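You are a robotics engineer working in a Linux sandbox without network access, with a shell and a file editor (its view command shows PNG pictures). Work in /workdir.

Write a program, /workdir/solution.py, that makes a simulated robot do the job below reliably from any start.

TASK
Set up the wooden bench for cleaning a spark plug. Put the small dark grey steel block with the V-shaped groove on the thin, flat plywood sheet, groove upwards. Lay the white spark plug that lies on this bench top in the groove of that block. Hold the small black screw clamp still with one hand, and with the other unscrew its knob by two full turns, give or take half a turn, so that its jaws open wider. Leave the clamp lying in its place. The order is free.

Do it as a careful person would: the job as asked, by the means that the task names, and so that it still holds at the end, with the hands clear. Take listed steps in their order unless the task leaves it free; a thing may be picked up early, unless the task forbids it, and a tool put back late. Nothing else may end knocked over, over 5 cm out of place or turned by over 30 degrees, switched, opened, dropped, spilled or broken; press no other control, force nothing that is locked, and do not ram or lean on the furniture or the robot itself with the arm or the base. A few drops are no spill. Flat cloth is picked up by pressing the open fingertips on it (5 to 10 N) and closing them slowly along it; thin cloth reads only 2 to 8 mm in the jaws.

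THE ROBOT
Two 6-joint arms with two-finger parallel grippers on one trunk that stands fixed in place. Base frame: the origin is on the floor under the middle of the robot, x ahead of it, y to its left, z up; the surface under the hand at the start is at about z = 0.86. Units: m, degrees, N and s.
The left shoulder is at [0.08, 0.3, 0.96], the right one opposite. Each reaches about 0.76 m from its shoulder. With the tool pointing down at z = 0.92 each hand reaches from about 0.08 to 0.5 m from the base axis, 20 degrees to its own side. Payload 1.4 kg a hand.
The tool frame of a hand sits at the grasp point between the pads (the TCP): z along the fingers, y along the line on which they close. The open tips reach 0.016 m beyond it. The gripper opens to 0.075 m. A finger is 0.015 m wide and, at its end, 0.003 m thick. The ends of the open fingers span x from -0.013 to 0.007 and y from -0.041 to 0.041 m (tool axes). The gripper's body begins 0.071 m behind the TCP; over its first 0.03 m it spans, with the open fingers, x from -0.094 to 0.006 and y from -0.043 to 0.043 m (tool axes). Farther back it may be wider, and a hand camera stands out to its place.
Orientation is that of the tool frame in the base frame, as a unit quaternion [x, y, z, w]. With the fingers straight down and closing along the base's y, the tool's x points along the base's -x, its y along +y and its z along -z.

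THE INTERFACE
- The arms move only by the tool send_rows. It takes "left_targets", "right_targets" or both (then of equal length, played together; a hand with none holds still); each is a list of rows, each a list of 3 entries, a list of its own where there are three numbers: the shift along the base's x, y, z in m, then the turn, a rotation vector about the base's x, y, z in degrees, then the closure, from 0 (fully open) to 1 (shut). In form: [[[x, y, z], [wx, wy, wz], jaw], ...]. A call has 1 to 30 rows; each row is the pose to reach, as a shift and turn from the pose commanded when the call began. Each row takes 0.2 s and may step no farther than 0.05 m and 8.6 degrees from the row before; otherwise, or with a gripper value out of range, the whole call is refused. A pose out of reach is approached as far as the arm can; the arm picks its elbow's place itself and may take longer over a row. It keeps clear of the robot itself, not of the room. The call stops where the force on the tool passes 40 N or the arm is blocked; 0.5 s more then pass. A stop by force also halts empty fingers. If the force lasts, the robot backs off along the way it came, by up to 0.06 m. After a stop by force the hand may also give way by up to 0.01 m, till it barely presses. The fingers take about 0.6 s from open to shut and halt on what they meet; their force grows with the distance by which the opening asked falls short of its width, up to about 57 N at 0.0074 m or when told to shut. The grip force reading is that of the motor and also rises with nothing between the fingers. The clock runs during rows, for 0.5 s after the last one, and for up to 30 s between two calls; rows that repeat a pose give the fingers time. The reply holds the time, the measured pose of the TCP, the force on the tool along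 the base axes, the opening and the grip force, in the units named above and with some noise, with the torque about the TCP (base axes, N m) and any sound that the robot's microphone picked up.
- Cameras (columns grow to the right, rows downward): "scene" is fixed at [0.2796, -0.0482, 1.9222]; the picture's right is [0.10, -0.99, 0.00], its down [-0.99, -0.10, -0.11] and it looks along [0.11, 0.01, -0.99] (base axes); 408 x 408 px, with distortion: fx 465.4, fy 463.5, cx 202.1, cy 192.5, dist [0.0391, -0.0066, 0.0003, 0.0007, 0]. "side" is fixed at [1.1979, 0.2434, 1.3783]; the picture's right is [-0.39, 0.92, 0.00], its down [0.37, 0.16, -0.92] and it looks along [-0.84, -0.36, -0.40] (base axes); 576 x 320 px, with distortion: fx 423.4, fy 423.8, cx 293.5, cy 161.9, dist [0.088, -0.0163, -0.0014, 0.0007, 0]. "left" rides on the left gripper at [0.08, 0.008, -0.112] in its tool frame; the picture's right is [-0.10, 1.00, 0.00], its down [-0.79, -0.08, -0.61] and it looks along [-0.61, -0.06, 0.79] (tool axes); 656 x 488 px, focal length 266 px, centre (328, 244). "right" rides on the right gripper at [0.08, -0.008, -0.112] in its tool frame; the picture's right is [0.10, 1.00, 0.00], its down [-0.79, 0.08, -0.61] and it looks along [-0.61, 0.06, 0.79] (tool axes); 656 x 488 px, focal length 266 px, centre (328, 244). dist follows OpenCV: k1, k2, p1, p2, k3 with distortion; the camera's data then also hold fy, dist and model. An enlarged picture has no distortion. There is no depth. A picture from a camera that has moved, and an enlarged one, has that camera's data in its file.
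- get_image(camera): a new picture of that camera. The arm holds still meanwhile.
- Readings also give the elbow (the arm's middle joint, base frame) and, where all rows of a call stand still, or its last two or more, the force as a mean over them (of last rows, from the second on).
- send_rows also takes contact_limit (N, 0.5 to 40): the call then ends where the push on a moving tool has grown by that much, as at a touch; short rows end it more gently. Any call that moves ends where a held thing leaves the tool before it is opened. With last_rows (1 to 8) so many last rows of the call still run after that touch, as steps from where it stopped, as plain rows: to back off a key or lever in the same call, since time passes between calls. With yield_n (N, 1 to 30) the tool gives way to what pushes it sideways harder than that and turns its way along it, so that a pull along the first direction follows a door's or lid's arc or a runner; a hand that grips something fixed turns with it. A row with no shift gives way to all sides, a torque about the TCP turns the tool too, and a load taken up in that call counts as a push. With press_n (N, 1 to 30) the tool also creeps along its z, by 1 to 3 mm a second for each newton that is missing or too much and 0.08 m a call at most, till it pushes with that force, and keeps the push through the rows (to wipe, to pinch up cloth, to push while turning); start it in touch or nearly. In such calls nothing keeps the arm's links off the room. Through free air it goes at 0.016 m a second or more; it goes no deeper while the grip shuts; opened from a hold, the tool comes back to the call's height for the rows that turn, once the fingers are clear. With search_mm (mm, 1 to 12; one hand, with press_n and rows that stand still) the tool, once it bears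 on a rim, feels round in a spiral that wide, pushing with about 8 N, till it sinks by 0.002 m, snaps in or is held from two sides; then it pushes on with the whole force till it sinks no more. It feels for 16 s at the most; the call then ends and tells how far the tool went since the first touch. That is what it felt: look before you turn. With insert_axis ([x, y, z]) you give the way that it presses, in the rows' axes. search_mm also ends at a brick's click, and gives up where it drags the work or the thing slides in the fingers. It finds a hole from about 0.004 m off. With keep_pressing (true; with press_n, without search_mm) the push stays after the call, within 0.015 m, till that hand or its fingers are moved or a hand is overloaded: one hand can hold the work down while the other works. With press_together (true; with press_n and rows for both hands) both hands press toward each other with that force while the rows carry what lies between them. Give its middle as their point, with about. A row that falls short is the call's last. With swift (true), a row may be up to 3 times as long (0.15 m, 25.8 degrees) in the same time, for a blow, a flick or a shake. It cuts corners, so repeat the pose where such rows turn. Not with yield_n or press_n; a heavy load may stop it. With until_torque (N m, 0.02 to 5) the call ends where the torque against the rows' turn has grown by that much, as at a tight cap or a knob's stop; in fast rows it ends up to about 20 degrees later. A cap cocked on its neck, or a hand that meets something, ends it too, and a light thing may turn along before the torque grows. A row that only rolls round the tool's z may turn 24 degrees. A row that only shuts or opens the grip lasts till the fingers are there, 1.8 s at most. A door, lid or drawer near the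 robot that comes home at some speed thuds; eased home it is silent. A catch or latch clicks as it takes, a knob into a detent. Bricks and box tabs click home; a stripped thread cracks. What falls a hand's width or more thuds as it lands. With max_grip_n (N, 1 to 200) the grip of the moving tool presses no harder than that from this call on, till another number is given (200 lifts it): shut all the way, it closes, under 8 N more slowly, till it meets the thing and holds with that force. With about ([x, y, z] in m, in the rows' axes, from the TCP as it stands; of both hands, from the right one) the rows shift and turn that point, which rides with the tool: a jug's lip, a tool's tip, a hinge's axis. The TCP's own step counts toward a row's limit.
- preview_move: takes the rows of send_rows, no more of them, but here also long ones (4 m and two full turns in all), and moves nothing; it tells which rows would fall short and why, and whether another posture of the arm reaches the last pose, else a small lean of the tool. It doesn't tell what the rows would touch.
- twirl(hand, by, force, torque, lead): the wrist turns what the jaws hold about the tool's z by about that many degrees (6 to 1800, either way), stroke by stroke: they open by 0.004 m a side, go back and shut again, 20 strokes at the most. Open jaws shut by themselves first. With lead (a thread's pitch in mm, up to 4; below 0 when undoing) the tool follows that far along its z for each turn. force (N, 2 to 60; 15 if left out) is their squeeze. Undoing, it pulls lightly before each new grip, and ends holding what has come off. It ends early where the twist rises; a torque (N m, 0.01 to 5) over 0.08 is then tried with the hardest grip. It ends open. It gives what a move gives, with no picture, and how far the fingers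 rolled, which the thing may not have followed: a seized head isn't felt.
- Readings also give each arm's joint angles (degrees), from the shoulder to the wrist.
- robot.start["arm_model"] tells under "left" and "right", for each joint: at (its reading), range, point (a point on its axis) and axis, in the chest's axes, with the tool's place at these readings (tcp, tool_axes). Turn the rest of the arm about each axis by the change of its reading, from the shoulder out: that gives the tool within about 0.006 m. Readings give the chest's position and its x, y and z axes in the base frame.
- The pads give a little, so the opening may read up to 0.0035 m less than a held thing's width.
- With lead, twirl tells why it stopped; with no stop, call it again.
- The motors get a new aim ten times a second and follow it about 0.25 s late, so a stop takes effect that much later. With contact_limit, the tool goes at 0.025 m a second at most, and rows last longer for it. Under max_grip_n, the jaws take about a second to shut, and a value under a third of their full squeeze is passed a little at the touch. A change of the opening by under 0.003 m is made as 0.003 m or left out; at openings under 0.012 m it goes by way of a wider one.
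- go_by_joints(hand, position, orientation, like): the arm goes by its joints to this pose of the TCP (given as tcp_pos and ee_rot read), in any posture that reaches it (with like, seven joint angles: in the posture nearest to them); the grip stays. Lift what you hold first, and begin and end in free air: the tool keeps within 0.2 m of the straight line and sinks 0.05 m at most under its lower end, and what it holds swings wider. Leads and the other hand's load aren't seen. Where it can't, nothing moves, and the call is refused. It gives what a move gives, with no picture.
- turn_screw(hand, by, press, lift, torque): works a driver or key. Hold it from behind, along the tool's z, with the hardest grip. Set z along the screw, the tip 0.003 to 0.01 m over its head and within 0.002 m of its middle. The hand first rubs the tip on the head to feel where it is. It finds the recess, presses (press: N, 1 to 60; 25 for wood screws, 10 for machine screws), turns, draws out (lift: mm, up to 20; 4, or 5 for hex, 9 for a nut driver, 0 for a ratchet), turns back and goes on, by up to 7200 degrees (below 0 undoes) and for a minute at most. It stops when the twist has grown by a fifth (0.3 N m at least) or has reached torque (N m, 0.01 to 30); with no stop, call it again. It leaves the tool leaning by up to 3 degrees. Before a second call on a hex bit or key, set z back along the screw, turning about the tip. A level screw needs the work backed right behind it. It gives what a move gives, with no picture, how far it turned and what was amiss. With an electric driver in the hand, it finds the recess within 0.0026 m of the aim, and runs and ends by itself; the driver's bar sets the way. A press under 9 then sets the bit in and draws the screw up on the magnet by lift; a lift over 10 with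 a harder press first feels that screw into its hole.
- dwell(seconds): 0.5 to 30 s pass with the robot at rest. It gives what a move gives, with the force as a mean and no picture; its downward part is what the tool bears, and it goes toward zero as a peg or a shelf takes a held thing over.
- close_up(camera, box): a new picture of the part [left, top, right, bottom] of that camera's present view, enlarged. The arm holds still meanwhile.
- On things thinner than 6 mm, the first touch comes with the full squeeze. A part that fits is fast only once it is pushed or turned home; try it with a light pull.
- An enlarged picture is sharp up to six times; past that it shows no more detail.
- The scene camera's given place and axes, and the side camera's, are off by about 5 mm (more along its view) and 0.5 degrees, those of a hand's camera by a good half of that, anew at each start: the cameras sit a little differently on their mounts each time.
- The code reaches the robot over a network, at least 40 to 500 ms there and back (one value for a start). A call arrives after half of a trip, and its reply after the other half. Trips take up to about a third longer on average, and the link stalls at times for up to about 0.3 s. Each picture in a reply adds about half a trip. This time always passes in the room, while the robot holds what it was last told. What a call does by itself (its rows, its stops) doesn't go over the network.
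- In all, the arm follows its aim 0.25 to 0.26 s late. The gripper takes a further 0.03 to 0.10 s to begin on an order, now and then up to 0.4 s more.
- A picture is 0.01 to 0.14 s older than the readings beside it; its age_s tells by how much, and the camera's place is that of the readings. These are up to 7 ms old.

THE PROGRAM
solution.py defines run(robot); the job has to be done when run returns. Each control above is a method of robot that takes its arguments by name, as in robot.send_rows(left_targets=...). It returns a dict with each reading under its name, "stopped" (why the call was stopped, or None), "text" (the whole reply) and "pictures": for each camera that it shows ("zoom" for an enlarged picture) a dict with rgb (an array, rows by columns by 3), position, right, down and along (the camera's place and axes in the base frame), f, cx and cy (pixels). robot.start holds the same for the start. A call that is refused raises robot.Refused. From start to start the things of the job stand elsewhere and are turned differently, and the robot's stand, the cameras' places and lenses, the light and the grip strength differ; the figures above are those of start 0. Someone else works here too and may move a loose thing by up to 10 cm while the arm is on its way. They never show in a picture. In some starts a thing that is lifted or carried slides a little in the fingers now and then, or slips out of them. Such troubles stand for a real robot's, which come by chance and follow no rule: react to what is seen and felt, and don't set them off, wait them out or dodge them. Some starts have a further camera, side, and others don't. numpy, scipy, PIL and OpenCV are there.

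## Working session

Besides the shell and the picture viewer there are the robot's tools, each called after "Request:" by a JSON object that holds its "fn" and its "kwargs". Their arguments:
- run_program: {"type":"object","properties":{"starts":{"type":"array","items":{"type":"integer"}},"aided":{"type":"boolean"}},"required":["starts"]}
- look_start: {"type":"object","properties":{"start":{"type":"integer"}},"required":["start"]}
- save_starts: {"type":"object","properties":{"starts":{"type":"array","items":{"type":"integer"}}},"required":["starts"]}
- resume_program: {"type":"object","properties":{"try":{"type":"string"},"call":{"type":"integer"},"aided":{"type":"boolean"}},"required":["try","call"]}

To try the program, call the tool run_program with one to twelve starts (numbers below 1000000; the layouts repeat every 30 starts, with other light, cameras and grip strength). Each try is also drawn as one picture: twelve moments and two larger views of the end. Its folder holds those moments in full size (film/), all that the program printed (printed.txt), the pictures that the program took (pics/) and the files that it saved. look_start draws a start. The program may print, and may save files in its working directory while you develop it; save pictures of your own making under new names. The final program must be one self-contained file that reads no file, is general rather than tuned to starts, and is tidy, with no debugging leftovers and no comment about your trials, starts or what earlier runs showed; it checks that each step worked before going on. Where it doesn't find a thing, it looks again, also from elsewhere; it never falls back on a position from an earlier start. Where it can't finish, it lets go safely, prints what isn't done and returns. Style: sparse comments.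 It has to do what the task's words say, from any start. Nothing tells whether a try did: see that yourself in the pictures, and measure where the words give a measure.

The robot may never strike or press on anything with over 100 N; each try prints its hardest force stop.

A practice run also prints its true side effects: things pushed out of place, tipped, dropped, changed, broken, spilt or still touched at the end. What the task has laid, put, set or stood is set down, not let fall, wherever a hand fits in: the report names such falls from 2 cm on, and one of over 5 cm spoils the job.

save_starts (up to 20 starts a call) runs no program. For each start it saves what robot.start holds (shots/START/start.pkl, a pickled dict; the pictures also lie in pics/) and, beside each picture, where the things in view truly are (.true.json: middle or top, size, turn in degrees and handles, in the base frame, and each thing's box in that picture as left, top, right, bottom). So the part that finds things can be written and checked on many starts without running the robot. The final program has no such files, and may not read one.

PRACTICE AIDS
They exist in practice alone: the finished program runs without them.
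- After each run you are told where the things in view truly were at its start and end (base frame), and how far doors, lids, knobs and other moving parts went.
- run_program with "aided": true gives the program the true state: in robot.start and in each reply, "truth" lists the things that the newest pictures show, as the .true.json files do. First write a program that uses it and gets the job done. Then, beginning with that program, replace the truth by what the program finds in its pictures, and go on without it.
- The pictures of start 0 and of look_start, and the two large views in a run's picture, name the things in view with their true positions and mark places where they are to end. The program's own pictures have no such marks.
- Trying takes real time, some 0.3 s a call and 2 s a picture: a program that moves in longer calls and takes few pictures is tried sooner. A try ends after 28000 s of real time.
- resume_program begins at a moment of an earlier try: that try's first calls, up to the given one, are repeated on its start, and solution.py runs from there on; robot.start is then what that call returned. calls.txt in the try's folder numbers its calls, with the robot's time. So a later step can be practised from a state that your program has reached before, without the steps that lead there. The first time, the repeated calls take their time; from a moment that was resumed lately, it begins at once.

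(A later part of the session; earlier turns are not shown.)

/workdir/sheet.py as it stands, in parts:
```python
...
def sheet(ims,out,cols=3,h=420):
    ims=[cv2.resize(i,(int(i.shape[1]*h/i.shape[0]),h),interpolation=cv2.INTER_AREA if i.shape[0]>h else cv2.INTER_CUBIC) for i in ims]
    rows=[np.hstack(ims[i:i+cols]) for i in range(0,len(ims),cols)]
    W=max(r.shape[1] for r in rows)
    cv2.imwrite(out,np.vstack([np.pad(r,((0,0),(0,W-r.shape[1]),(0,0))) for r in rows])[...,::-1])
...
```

View /workdir/v/a.png

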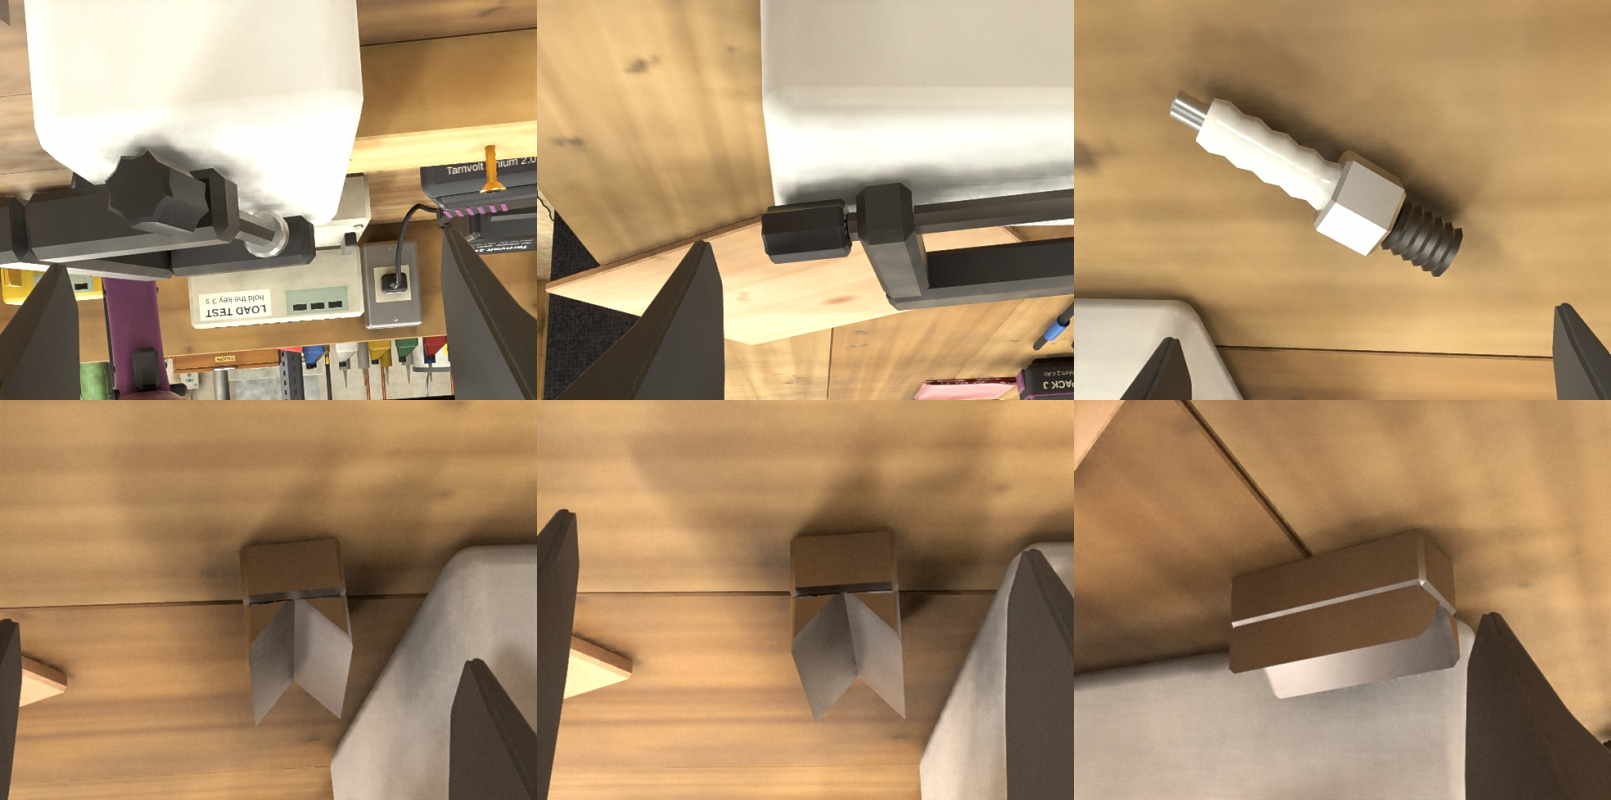

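View /workdir/v/b.png

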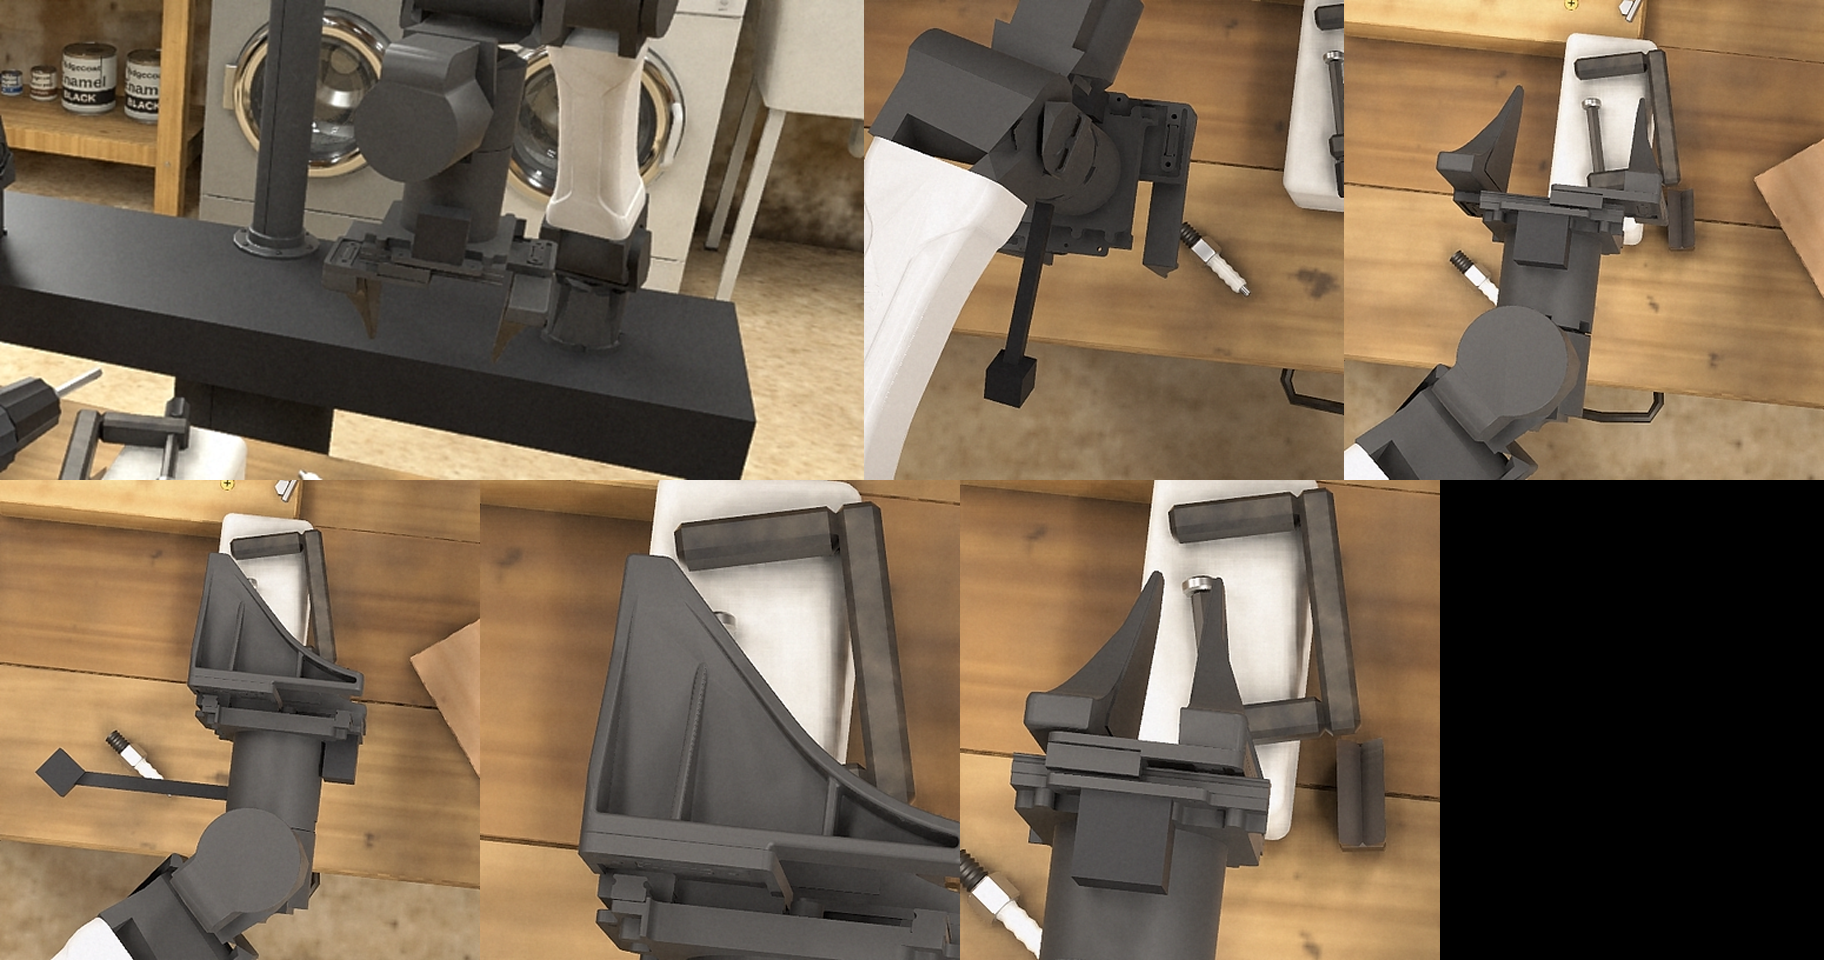

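```bash
cd /workdir; python3 - <<'E'
import json,glob,numpy as np
from collections import defaultdict
D=defaultdict(list)
for s in range(30):
    T={}
    for f in glob.glob(f'shots/{s}/pics/*.true.json'):
        for t in json.load(open(f))['things']: T[t['name']]=t
    o=np.array(T['salt block']['centre']);o[2]=0
    for n,t in T.items(): D[n].append((np.array(t['centre'])-o,t.get('size'),t.get('yaw')))
for n,v in D.items():
    P=np.array([a[0] for a in v])
    if abs(P[:,1].mean())<.45 and P[:,0].mean()<.25 and P[:,2].mean()>.85: print(n,len(v),P.min(0).round(3),P.max(0).round(3),v[0][1],v[0][2])
E
cat > solution.py <<'E'
import numpy as np, pickle
from scipy.spatial.transform import Rotation as Rot
def proj(c,p):
    d=np.array(p)-c['position'];z=d@c['along']
    return np.array([c['cx']+c['f']*(d@c['right'])/z,c['cy']+c['f']*(d@c['down'])/z])
def tool(az,tilt,roll):
    return Rot.from_euler('ZYZ',[az,180-tilt,roll],degrees=True).as_matrix()
def run(robot):
    T={t['name']:t for t in robot.start['truth']}
    rec=[];S=robot.start['pictures']
    def zoom(cam,c,p,h):
        u,v=proj(c,p);H,W=c['rgb'].shape[:2]
        u=np.clip(u,h,W-h);v=np.clip(v,h,H-h)
        r=robot.close_up(camera=cam,box=[int(u-h),int(v-h),int(u+h),int(v+h)]);rec.append(r)
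    r=robot.send_rows(left_targets=[[[0,0,.04*i],[0,0,0],0] for i in range(1,4)],right_targets=[[[0,0,.04*i],[0,0,0],0] for i in range(1,4)])
    def go(h,p,R,pic=True):
        try: r=robot.go_by_joints(hand=h,position=list(p),orientation=list(Rot.from_matrix(R).as_quat()))
        except robot.Refused as e: print(str(e)[:80]); return
        if pic: r=robot.get_image(camera=h); rec.append(r)
    go('left',[.25,.55,1.0],tool(50,10,0),False);go('right',[.25,-.55,1.0],tool(-50,10,0),False)
    s=np.array(T['salt block']['centre']);s[2]=.86
    for dy in (-.35,-.1,.15):
        zoom('scene',S['scene'],s+[-.06,dy,0],75)
    zoom('scene',S['scene'],T['small screw clamp']['centre'],38)
    rng=np.random.default_rng(1)
    for h,sg in (('left',1),('right',-1)):
        for i in range(16):
            p=np.array([s[0]-rng.uniform(.1,.17),sg*rng.uniform(-.1,.25),rng.uniform(1.02,1.05)])
            az=np.degrees(np.arctan2(p[1]-.3*sg,p[0]-.06))
            go(h,p,tool(az+rng.uniform(-35,35),rng.uniform(20,45),rng.uniform(-80,80)))
        go(h,[.25,.55*sg,1.0],tool(50*sg,10,0),False)
    pickle.dump((robot.start,rec),open('rec.pkl','wb'))
E
```

```text
vee block 30 [-0.183 -0.145  0.873] [-0.037  0.066  0.873] [0.022, 0.05, 0.026] 97.0
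plywood backing board 30 [-0.118 -0.379  0.863] [-0.025 -0.187  0.863] [0.285, 0.205, 0.006] -144.0
spark plug 30 [-0.168 -0.014  0.869] [-0.036  0.245  0.869] [0.066, 0.021, 0.018] -128.0
small screw clamp 30 [-0.001 -0.014  0.944] [-0.001 -0.014  0.944] [0.11, 0.074, 0.018] 180.0
small screw clamp knob 30 [-0.072  0.013  0.944] [-0.072  0.013  0.944] None None
small screw clamp screw 30 [-0.015  0.013  0.944] [-0.015  0.013  0.944] None None
left batten screw 29 [0.115 0.181 0.904] [0.115 0.181 0.904] None None
salt block 30 [0.    0.    0.897] [0.    0.    0.897] [0.075, 0.16, 0.075] -90.0
steel parts dish 27 [0.115 0.361 0.876] [0.115 0.361 0.876] [0.11, 0.107, 0.031] -90.0
middle batten screw 29 [0.115 0.111 0.904] [0.115 0.111 0.904] None None
spliced cable piece 30 [ 0.15  -0.439  0.864] [ 0.19  -0.439  0.864] [0.16, 0.009, 0.008] -87.0
right batten screw 20 [0.115 0.041 0.884] [0.115 0.041 0.884] None None
heat gun trigger 5 [ 0.15  -0.249  0.992] [ 0.15  -0.249  0.992] None None
pack H release button 26 [ 0.132 -0.246  0.881] [ 0.132 -0.246  0.881] None None
driver drill chuck 2 [ 0.115 -0.044  1.036] [ 0.115 -0.044  1.036] None None
drill battery pack 6 [ 0.18  -0.254  0.885] [ 0.18  -0.254  0.885] [0.095, 0.066, 0.05] -10.0
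heat gun 1 [ 0.155 -0.25   0.99 ] [ 0.155 -0.25   0.99 ] [0.21, 0.066, 0.159] -10.0
```

Request:
{"fn": "run_program", "kwargs": {"starts": [9,13], "aided": true}}

```text
start 9: the program ran to its end; ended at 54 s after 69 calls; force stops 0; side effects: none; picture: runs/005_start9/film.png
truly, at the start (base frame, m): vee block middle [0.445, 0.017, 0.873], turned 76.0 degrees; plywood backing board middle [0.492, -0.195, 0.863], turned -100.0 degrees; spark plug middle [0.439, 0.168, 0.869], turned 176.0 degrees; small screw clamp middle [0.599, 0.045, 0.944], turned 180.0 degrees; small screw clamp knob middle [0.528, 0.072, 0.944], turned to 0.0 degrees (shut -2880.0, open 3360.0); drivers drawer middle [0.585, -0.46, 0.728], slid to 0.0 (shut 0.0, open 0.35); small screw clamp screw middle [0.585, 0.072, 0.944], slid to -0.0 (shut -0.024, open 0.028); salt block middle [0.6, 0.059, 0.897], turned -90.0 degrees; left batten screw middle [0.715, 0.24, 0.904], slid to 0.0 (shut 0.0, open 0.02); steel parts dish middle [0.715, 0.42, 0.876], turned -90.0 degrees; middle batten screw middle [0.715, 0.17, 0.904], slid to 0.0 (shut 0.0, open 0.02); bits drawer middle [0.585, 0.05, 0.728], slid to 0.0 (shut 0.0, open 0.35); pack H release button middle [0.732, -0.187, 0.881], slid to -0.0 (shut 0.0, open 0.003); trimmer spares drawer middle [0.585, 0.56, 0.728], slid to 0.0 (shut 0.0, open 0.35); spliced cable piece middle [0.75, -0.38, 0.864], turned -87.0 degrees; right batten screw middle [0.715, 0.1, 0.884], slid to 0.02 (shut 0.0, open 0.02)
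truly, at the end (base frame, m): vee block middle [0.445, 0.017, 0.873], turned 76.0 degrees; plywood backing board middle [0.492, -0.195, 0.863], turned -100.0 degrees; spark plug middle [0.439, 0.168, 0.869], turned 176.0 degrees; small screw clamp middle [0.599, 0.045, 0.944], turned 180.0 degrees; small screw clamp knob middle [0.528, 0.072, 0.944], turned to 0.0 degrees (shut -2880.0, open 3360.0); trimmer spares drawer middle [0.585, 0.56, 0.728], slid to 0.0 (shut 0.0, open 0.35); drivers drawer middle [0.585, -0.46, 0.728], slid to 0.0 (shut 0.0, open 0.35)
truly, parts that move: small screw clamp knob turns from -2880 (shut) to 3360 (open) degrees: 0 at the start, 0 to 0 on the way, 0 at the end; drivers drawer slides from 0 (shut) to 350 (open) mm: 0 at the start, 0 to 0 on the way, 0 at the end; small screw clamp screw slides from -24 (shut) to 28 (open) mm: -0 at the start, -0 to -0 on the way, -0 at the end; left batten screw slides from 0 (shut) to 20 (open) mm: 0 at the start, 0 to 0 on the way, 0 at the end; middle batten screw slides from 0 (shut) to 20 (open) mm: 0 at the start, 0 to 0 on the way, 0 at the end; bits drawer slides from 0 (shut) to 350 (open) mm: 0 at the start, 0 to 0 on the way, 0 at the end; pack H release button slides from 0 (shut) to 3 (open) mm: -0 at the start, -0 to -0 on the way, -0 at the end; trimmer spares drawer slides from 0 (shut) to 350 (open) mm: 0 at the start, 0 to 0 on the way, 0 at the end
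it found no way there; nothing moved
it found no way there; nothing moved
it found no way there; nothing moved
it found no way there; nothing moved

start 13: the program ran to its end; ended at 51 s after 69 calls; force stops 0; side effects: none; picture: runs/005_start13/film.png
truly, at the start (base frame, m): vee block middle [0.46, 0.009, 0.873], turned 107.0 degrees; plywood backing board middle [0.534, -0.249, 0.863], turned -96.0 degrees; spark plug middle [0.441, 0.094, 0.869], turned -177.0 degrees; small screw clamp middle [0.599, 0.045, 0.944], turned 180.0 degrees; small screw clamp knob middle [0.528, 0.072, 0.944], turned to 0.0 degrees (shut -2880.0, open 3360.0); drivers drawer middle [0.585, -0.46, 0.728], slid to 0.0 (shut 0.0, open 0.35); small screw clamp screw middle [0.585, 0.072, 0.944], slid to -0.0 (shut -0.024, open 0.028); salt block middle [0.6, 0.059, 0.897], turned -90.0 degrees; left batten screw middle [0.715, 0.24, 0.904], slid to 0.0 (shut 0.0, open 0.02); steel parts dish middle [0.715, 0.42, 0.876], turned -90.0 degrees; middle batten screw middle [0.715, 0.17, 0.904], slid to 0.0 (shut 0.0, open 0.02); bits drawer middle [0.585, 0.05, 0.728], slid to 0.0 (shut 0.0, open 0.35); pack H release button middle [0.732, -0.187, 0.881], slid to -0.0 (shut 0.0, open 0.003); trimmer spares drawer middle [0.585, 0.56, 0.728], slid to 0.0 (shut 0.0, open 0.35); spliced cable piece middle [0.75, -0.38, 0.864], turned -87.0 degrees; right batten screw middle [0.715, 0.1, 0.884], slid to 0.02 (shut 0.0, open 0.02)
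truly, at the end (base frame, m): vee block middle [0.46, 0.009, 0.873], turned 107.0 degrees; plywood backing board middle [0.534, -0.249, 0.863], turned -96.0 degrees; spark plug middle [0.441, 0.094, 0.869], turned -177.0 degrees; small screw clamp middle [0.599, 0.045, 0.944], turned 180.0 degrees; small screw clamp knob middle [0.528, 0.072, 0.944], turned to 0.0 degrees (shut -2880.0, open 3360.0); trimmer spares drawer middle [0.585, 0.56, 0.728], slid to 0.0 (shut 0.0, open 0.35); drivers drawer middle [0.585, -0.46, 0.728], slid to 0.0 (shut 0.0, open 0.35)
truly, parts that move: small screw clamp knob turns from -2880 (shut) to 3360 (open) degrees: 0 at the start, 0 to 0 on the way, 0 at the end; drivers drawer slides from 0 (shut) to 350 (open) mm: 0 at the start, 0 to 0 on the way, 0 at the end; small screw clamp screw slides from -24 (shut) to 28 (open) mm: -0 at the start, -0 to -0 on the way, -0 at the end; left batten screw slides from 0 (shut) to 20 (open) mm: 0 at the start, 0 to 0 on the way, 0 at the end; middle batten screw slides from 0 (shut) to 20 (open) mm: 0 at the start, 0 to 0 on the way, 0 at the end; bits drawer slides from 0 (shut) to 350 (open) mm: 0 at the start, 0 to 0 on the way, 0 at the end; pack H release button slides from 0 (shut) to 3 (open) mm: -0 at the start, -0 to -0 on the way, -0 at the end; trimmer spares drawer slides from 0 (shut) to 350 (open) mm: 0 at the start, 0 to 0 on the way, 0 at the end
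it found no way there; nothing moved
it found no way there; nothing moved
it found no way there; nothing moved
it found no way there; nothing moved
```

```bash
cd /workdir; cat > ortho.py <<'E'
import numpy as np,cv2,pickle,sys
from scipy.spatial.transform import Rotation as Rot
def cam(c): 
    R=np.array([c['right'],c['down'],c['along']]).T
    return Rot.from_matrix(R).as_matrix(),np.array(c['position'],float)
def project(c,R,t,P):
    d=(P-t)@R;z=np.maximum(d[...,2],1e-3)
    return np.stack([c['cx']+c['f']*d[...,0]/z,c['cy']+c.get('fy',c['f'])*d[...,1]/z],-1)
X0,Y0,RES=.3,-.5,.001
gx,gy=np.meshgrid(X0+RES*np.arange(450),Y0+RES*np.arange(900),indexing='ij')
G=np.stack([gx,gy,np.full_like(gx,.86)],-1)
def ortho(c,R=None,t=None):
    if R is None: R,t=cam(c)
    uv=project(c,R,t,G).astype(np.float32)
    im=cv2.remap(c['rgb'],uv[...,0],uv[...,1],cv2.INTER_LINEAR)
    H,W=c['rgb'].shape[:2]
    m=(uv[...,0]>1)&(uv[...,0]<W-2)&(uv[...,1]>1)&(uv[...,1]<H-2)&(((G-t)@R)[...,2]>.02)
    return im,m
if __name__=='__main__':
    st,rec=pickle.load(open('runs/005_start9/rec.pkl','rb'))
    O=np.zeros(G.shape,np.uint8)
    for r in rec[:3]:
        im,m=ortho(r['pictures']['zoom']);O[m]=im[m]
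    ims=[O]
    for r in (rec[4],rec[6],rec[-2]):
        im,m=ortho(list(r['pictures'].values())[0]);ims.append(im*m[...,None])
    from sheet import sheet
    sheet(ims,'v/a.png',2,400)
E
python3 ortho.py
```

```text
(no output)
```

View /workdir/v/a.png

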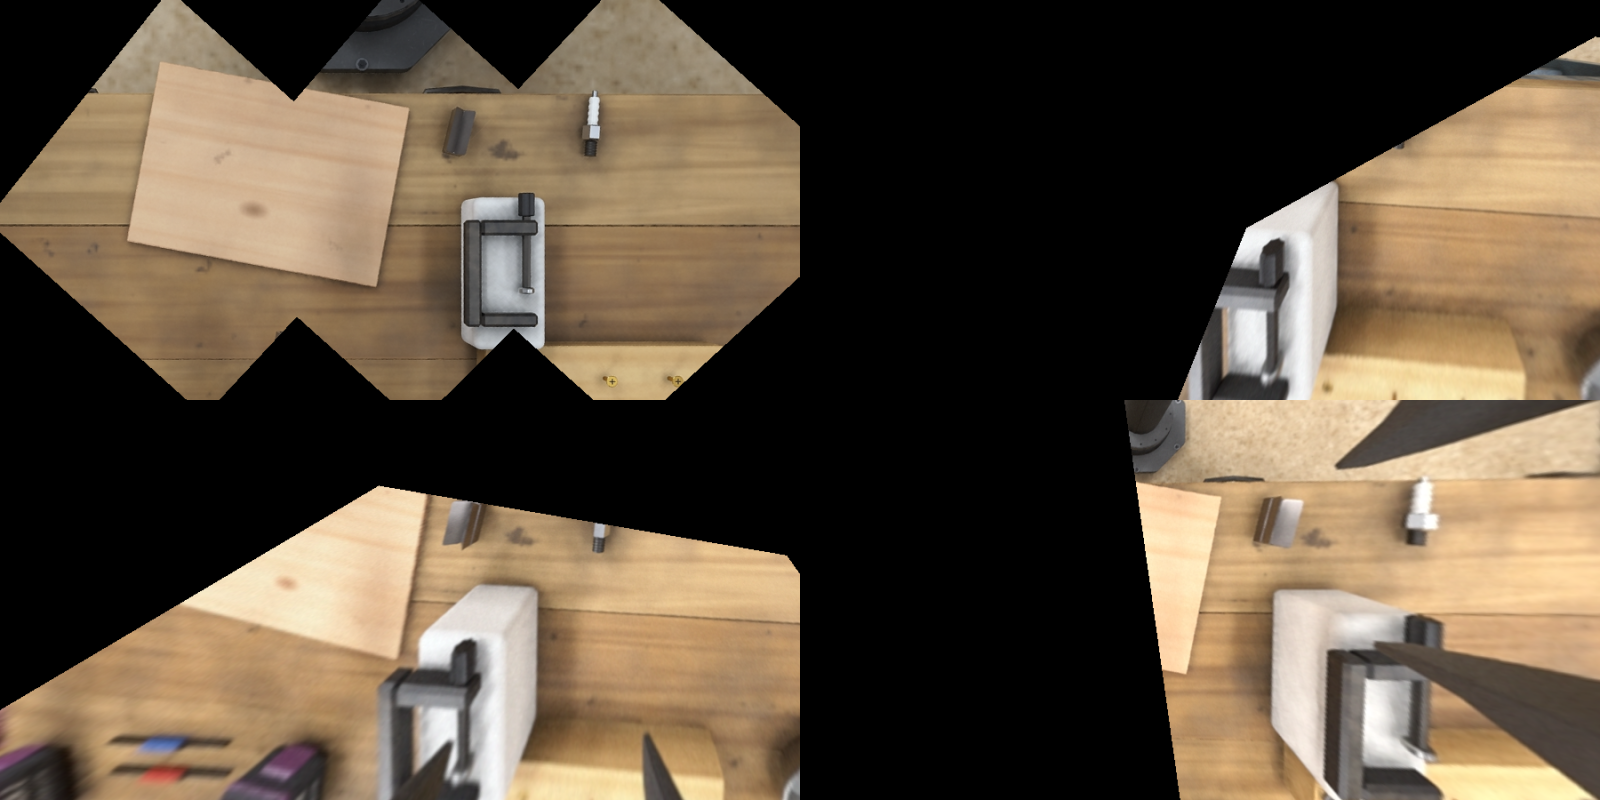

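```bash
cd /workdir; cat > rect.py <<'E'
from ortho import *
def rect(c,ctr,z,half,res=.00015,yaw=0):
    n=int(half[0]/res),int(half[1]/res)
    a,b=np.meshgrid(np.arange(-n[0],n[0])*res,-np.arange(-n[1],n[1])*res)
    cs,sn=np.cos(np.radians(yaw)),np.sin(np.radians(yaw))
    P=np.stack([ctr[0]+a*cs-b*sn,ctr[1]+a*sn+b*cs,np.full_like(a,z)],-1)
    R,t=cam(c);uv=project(c,R,t,P).astype(np.float32)
    im=cv2.remap(c['rgb'],uv[...,0],uv[...,1],cv2.INTER_CUBIC)
    im=(255*(im/255.)**.7).astype(np.uint8)
    for k in range(-200,200,10):
        u=int(round(n[0]+k*.001/res));v=int(round(n[1]-k*.001/res))
        cv2.line(im,(u,0),(u,10),(255,0,0));cv2.putText(im,str(k),(u-10,22),0,.4,(255,0,0))
        cv2.line(im,(0,v),(10,v),(255,0,0));cv2.putText(im,str(k),(12,v+4),0,.4,(255,0,0))
    return im
if __name__=='__main__':
    st,rec=pickle.load(open('runs/005_start9/rec.pkl','rb'))
    a=rect(rec[3]['pictures']['zoom'],(.599,.045),.949,(.1,.06),.000125)
    rec=pickle.load(open('runs/003_start0/rec.pkl','rb'))
    b=rect(rec[2]['pictures']['zoom'],(.424,.152),.869,(.05,.025),.000125,-128)
    c=rect(rec[1]['pictures']['zoom'],(.495,-.011),.886,(.05,.025),.000125,7)
    cv2.imwrite('v/a.png',np.vstack([a,np.hstack([b,c])])[...,::-1])
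E
python3 rect.py
```

```text
(no output)
```

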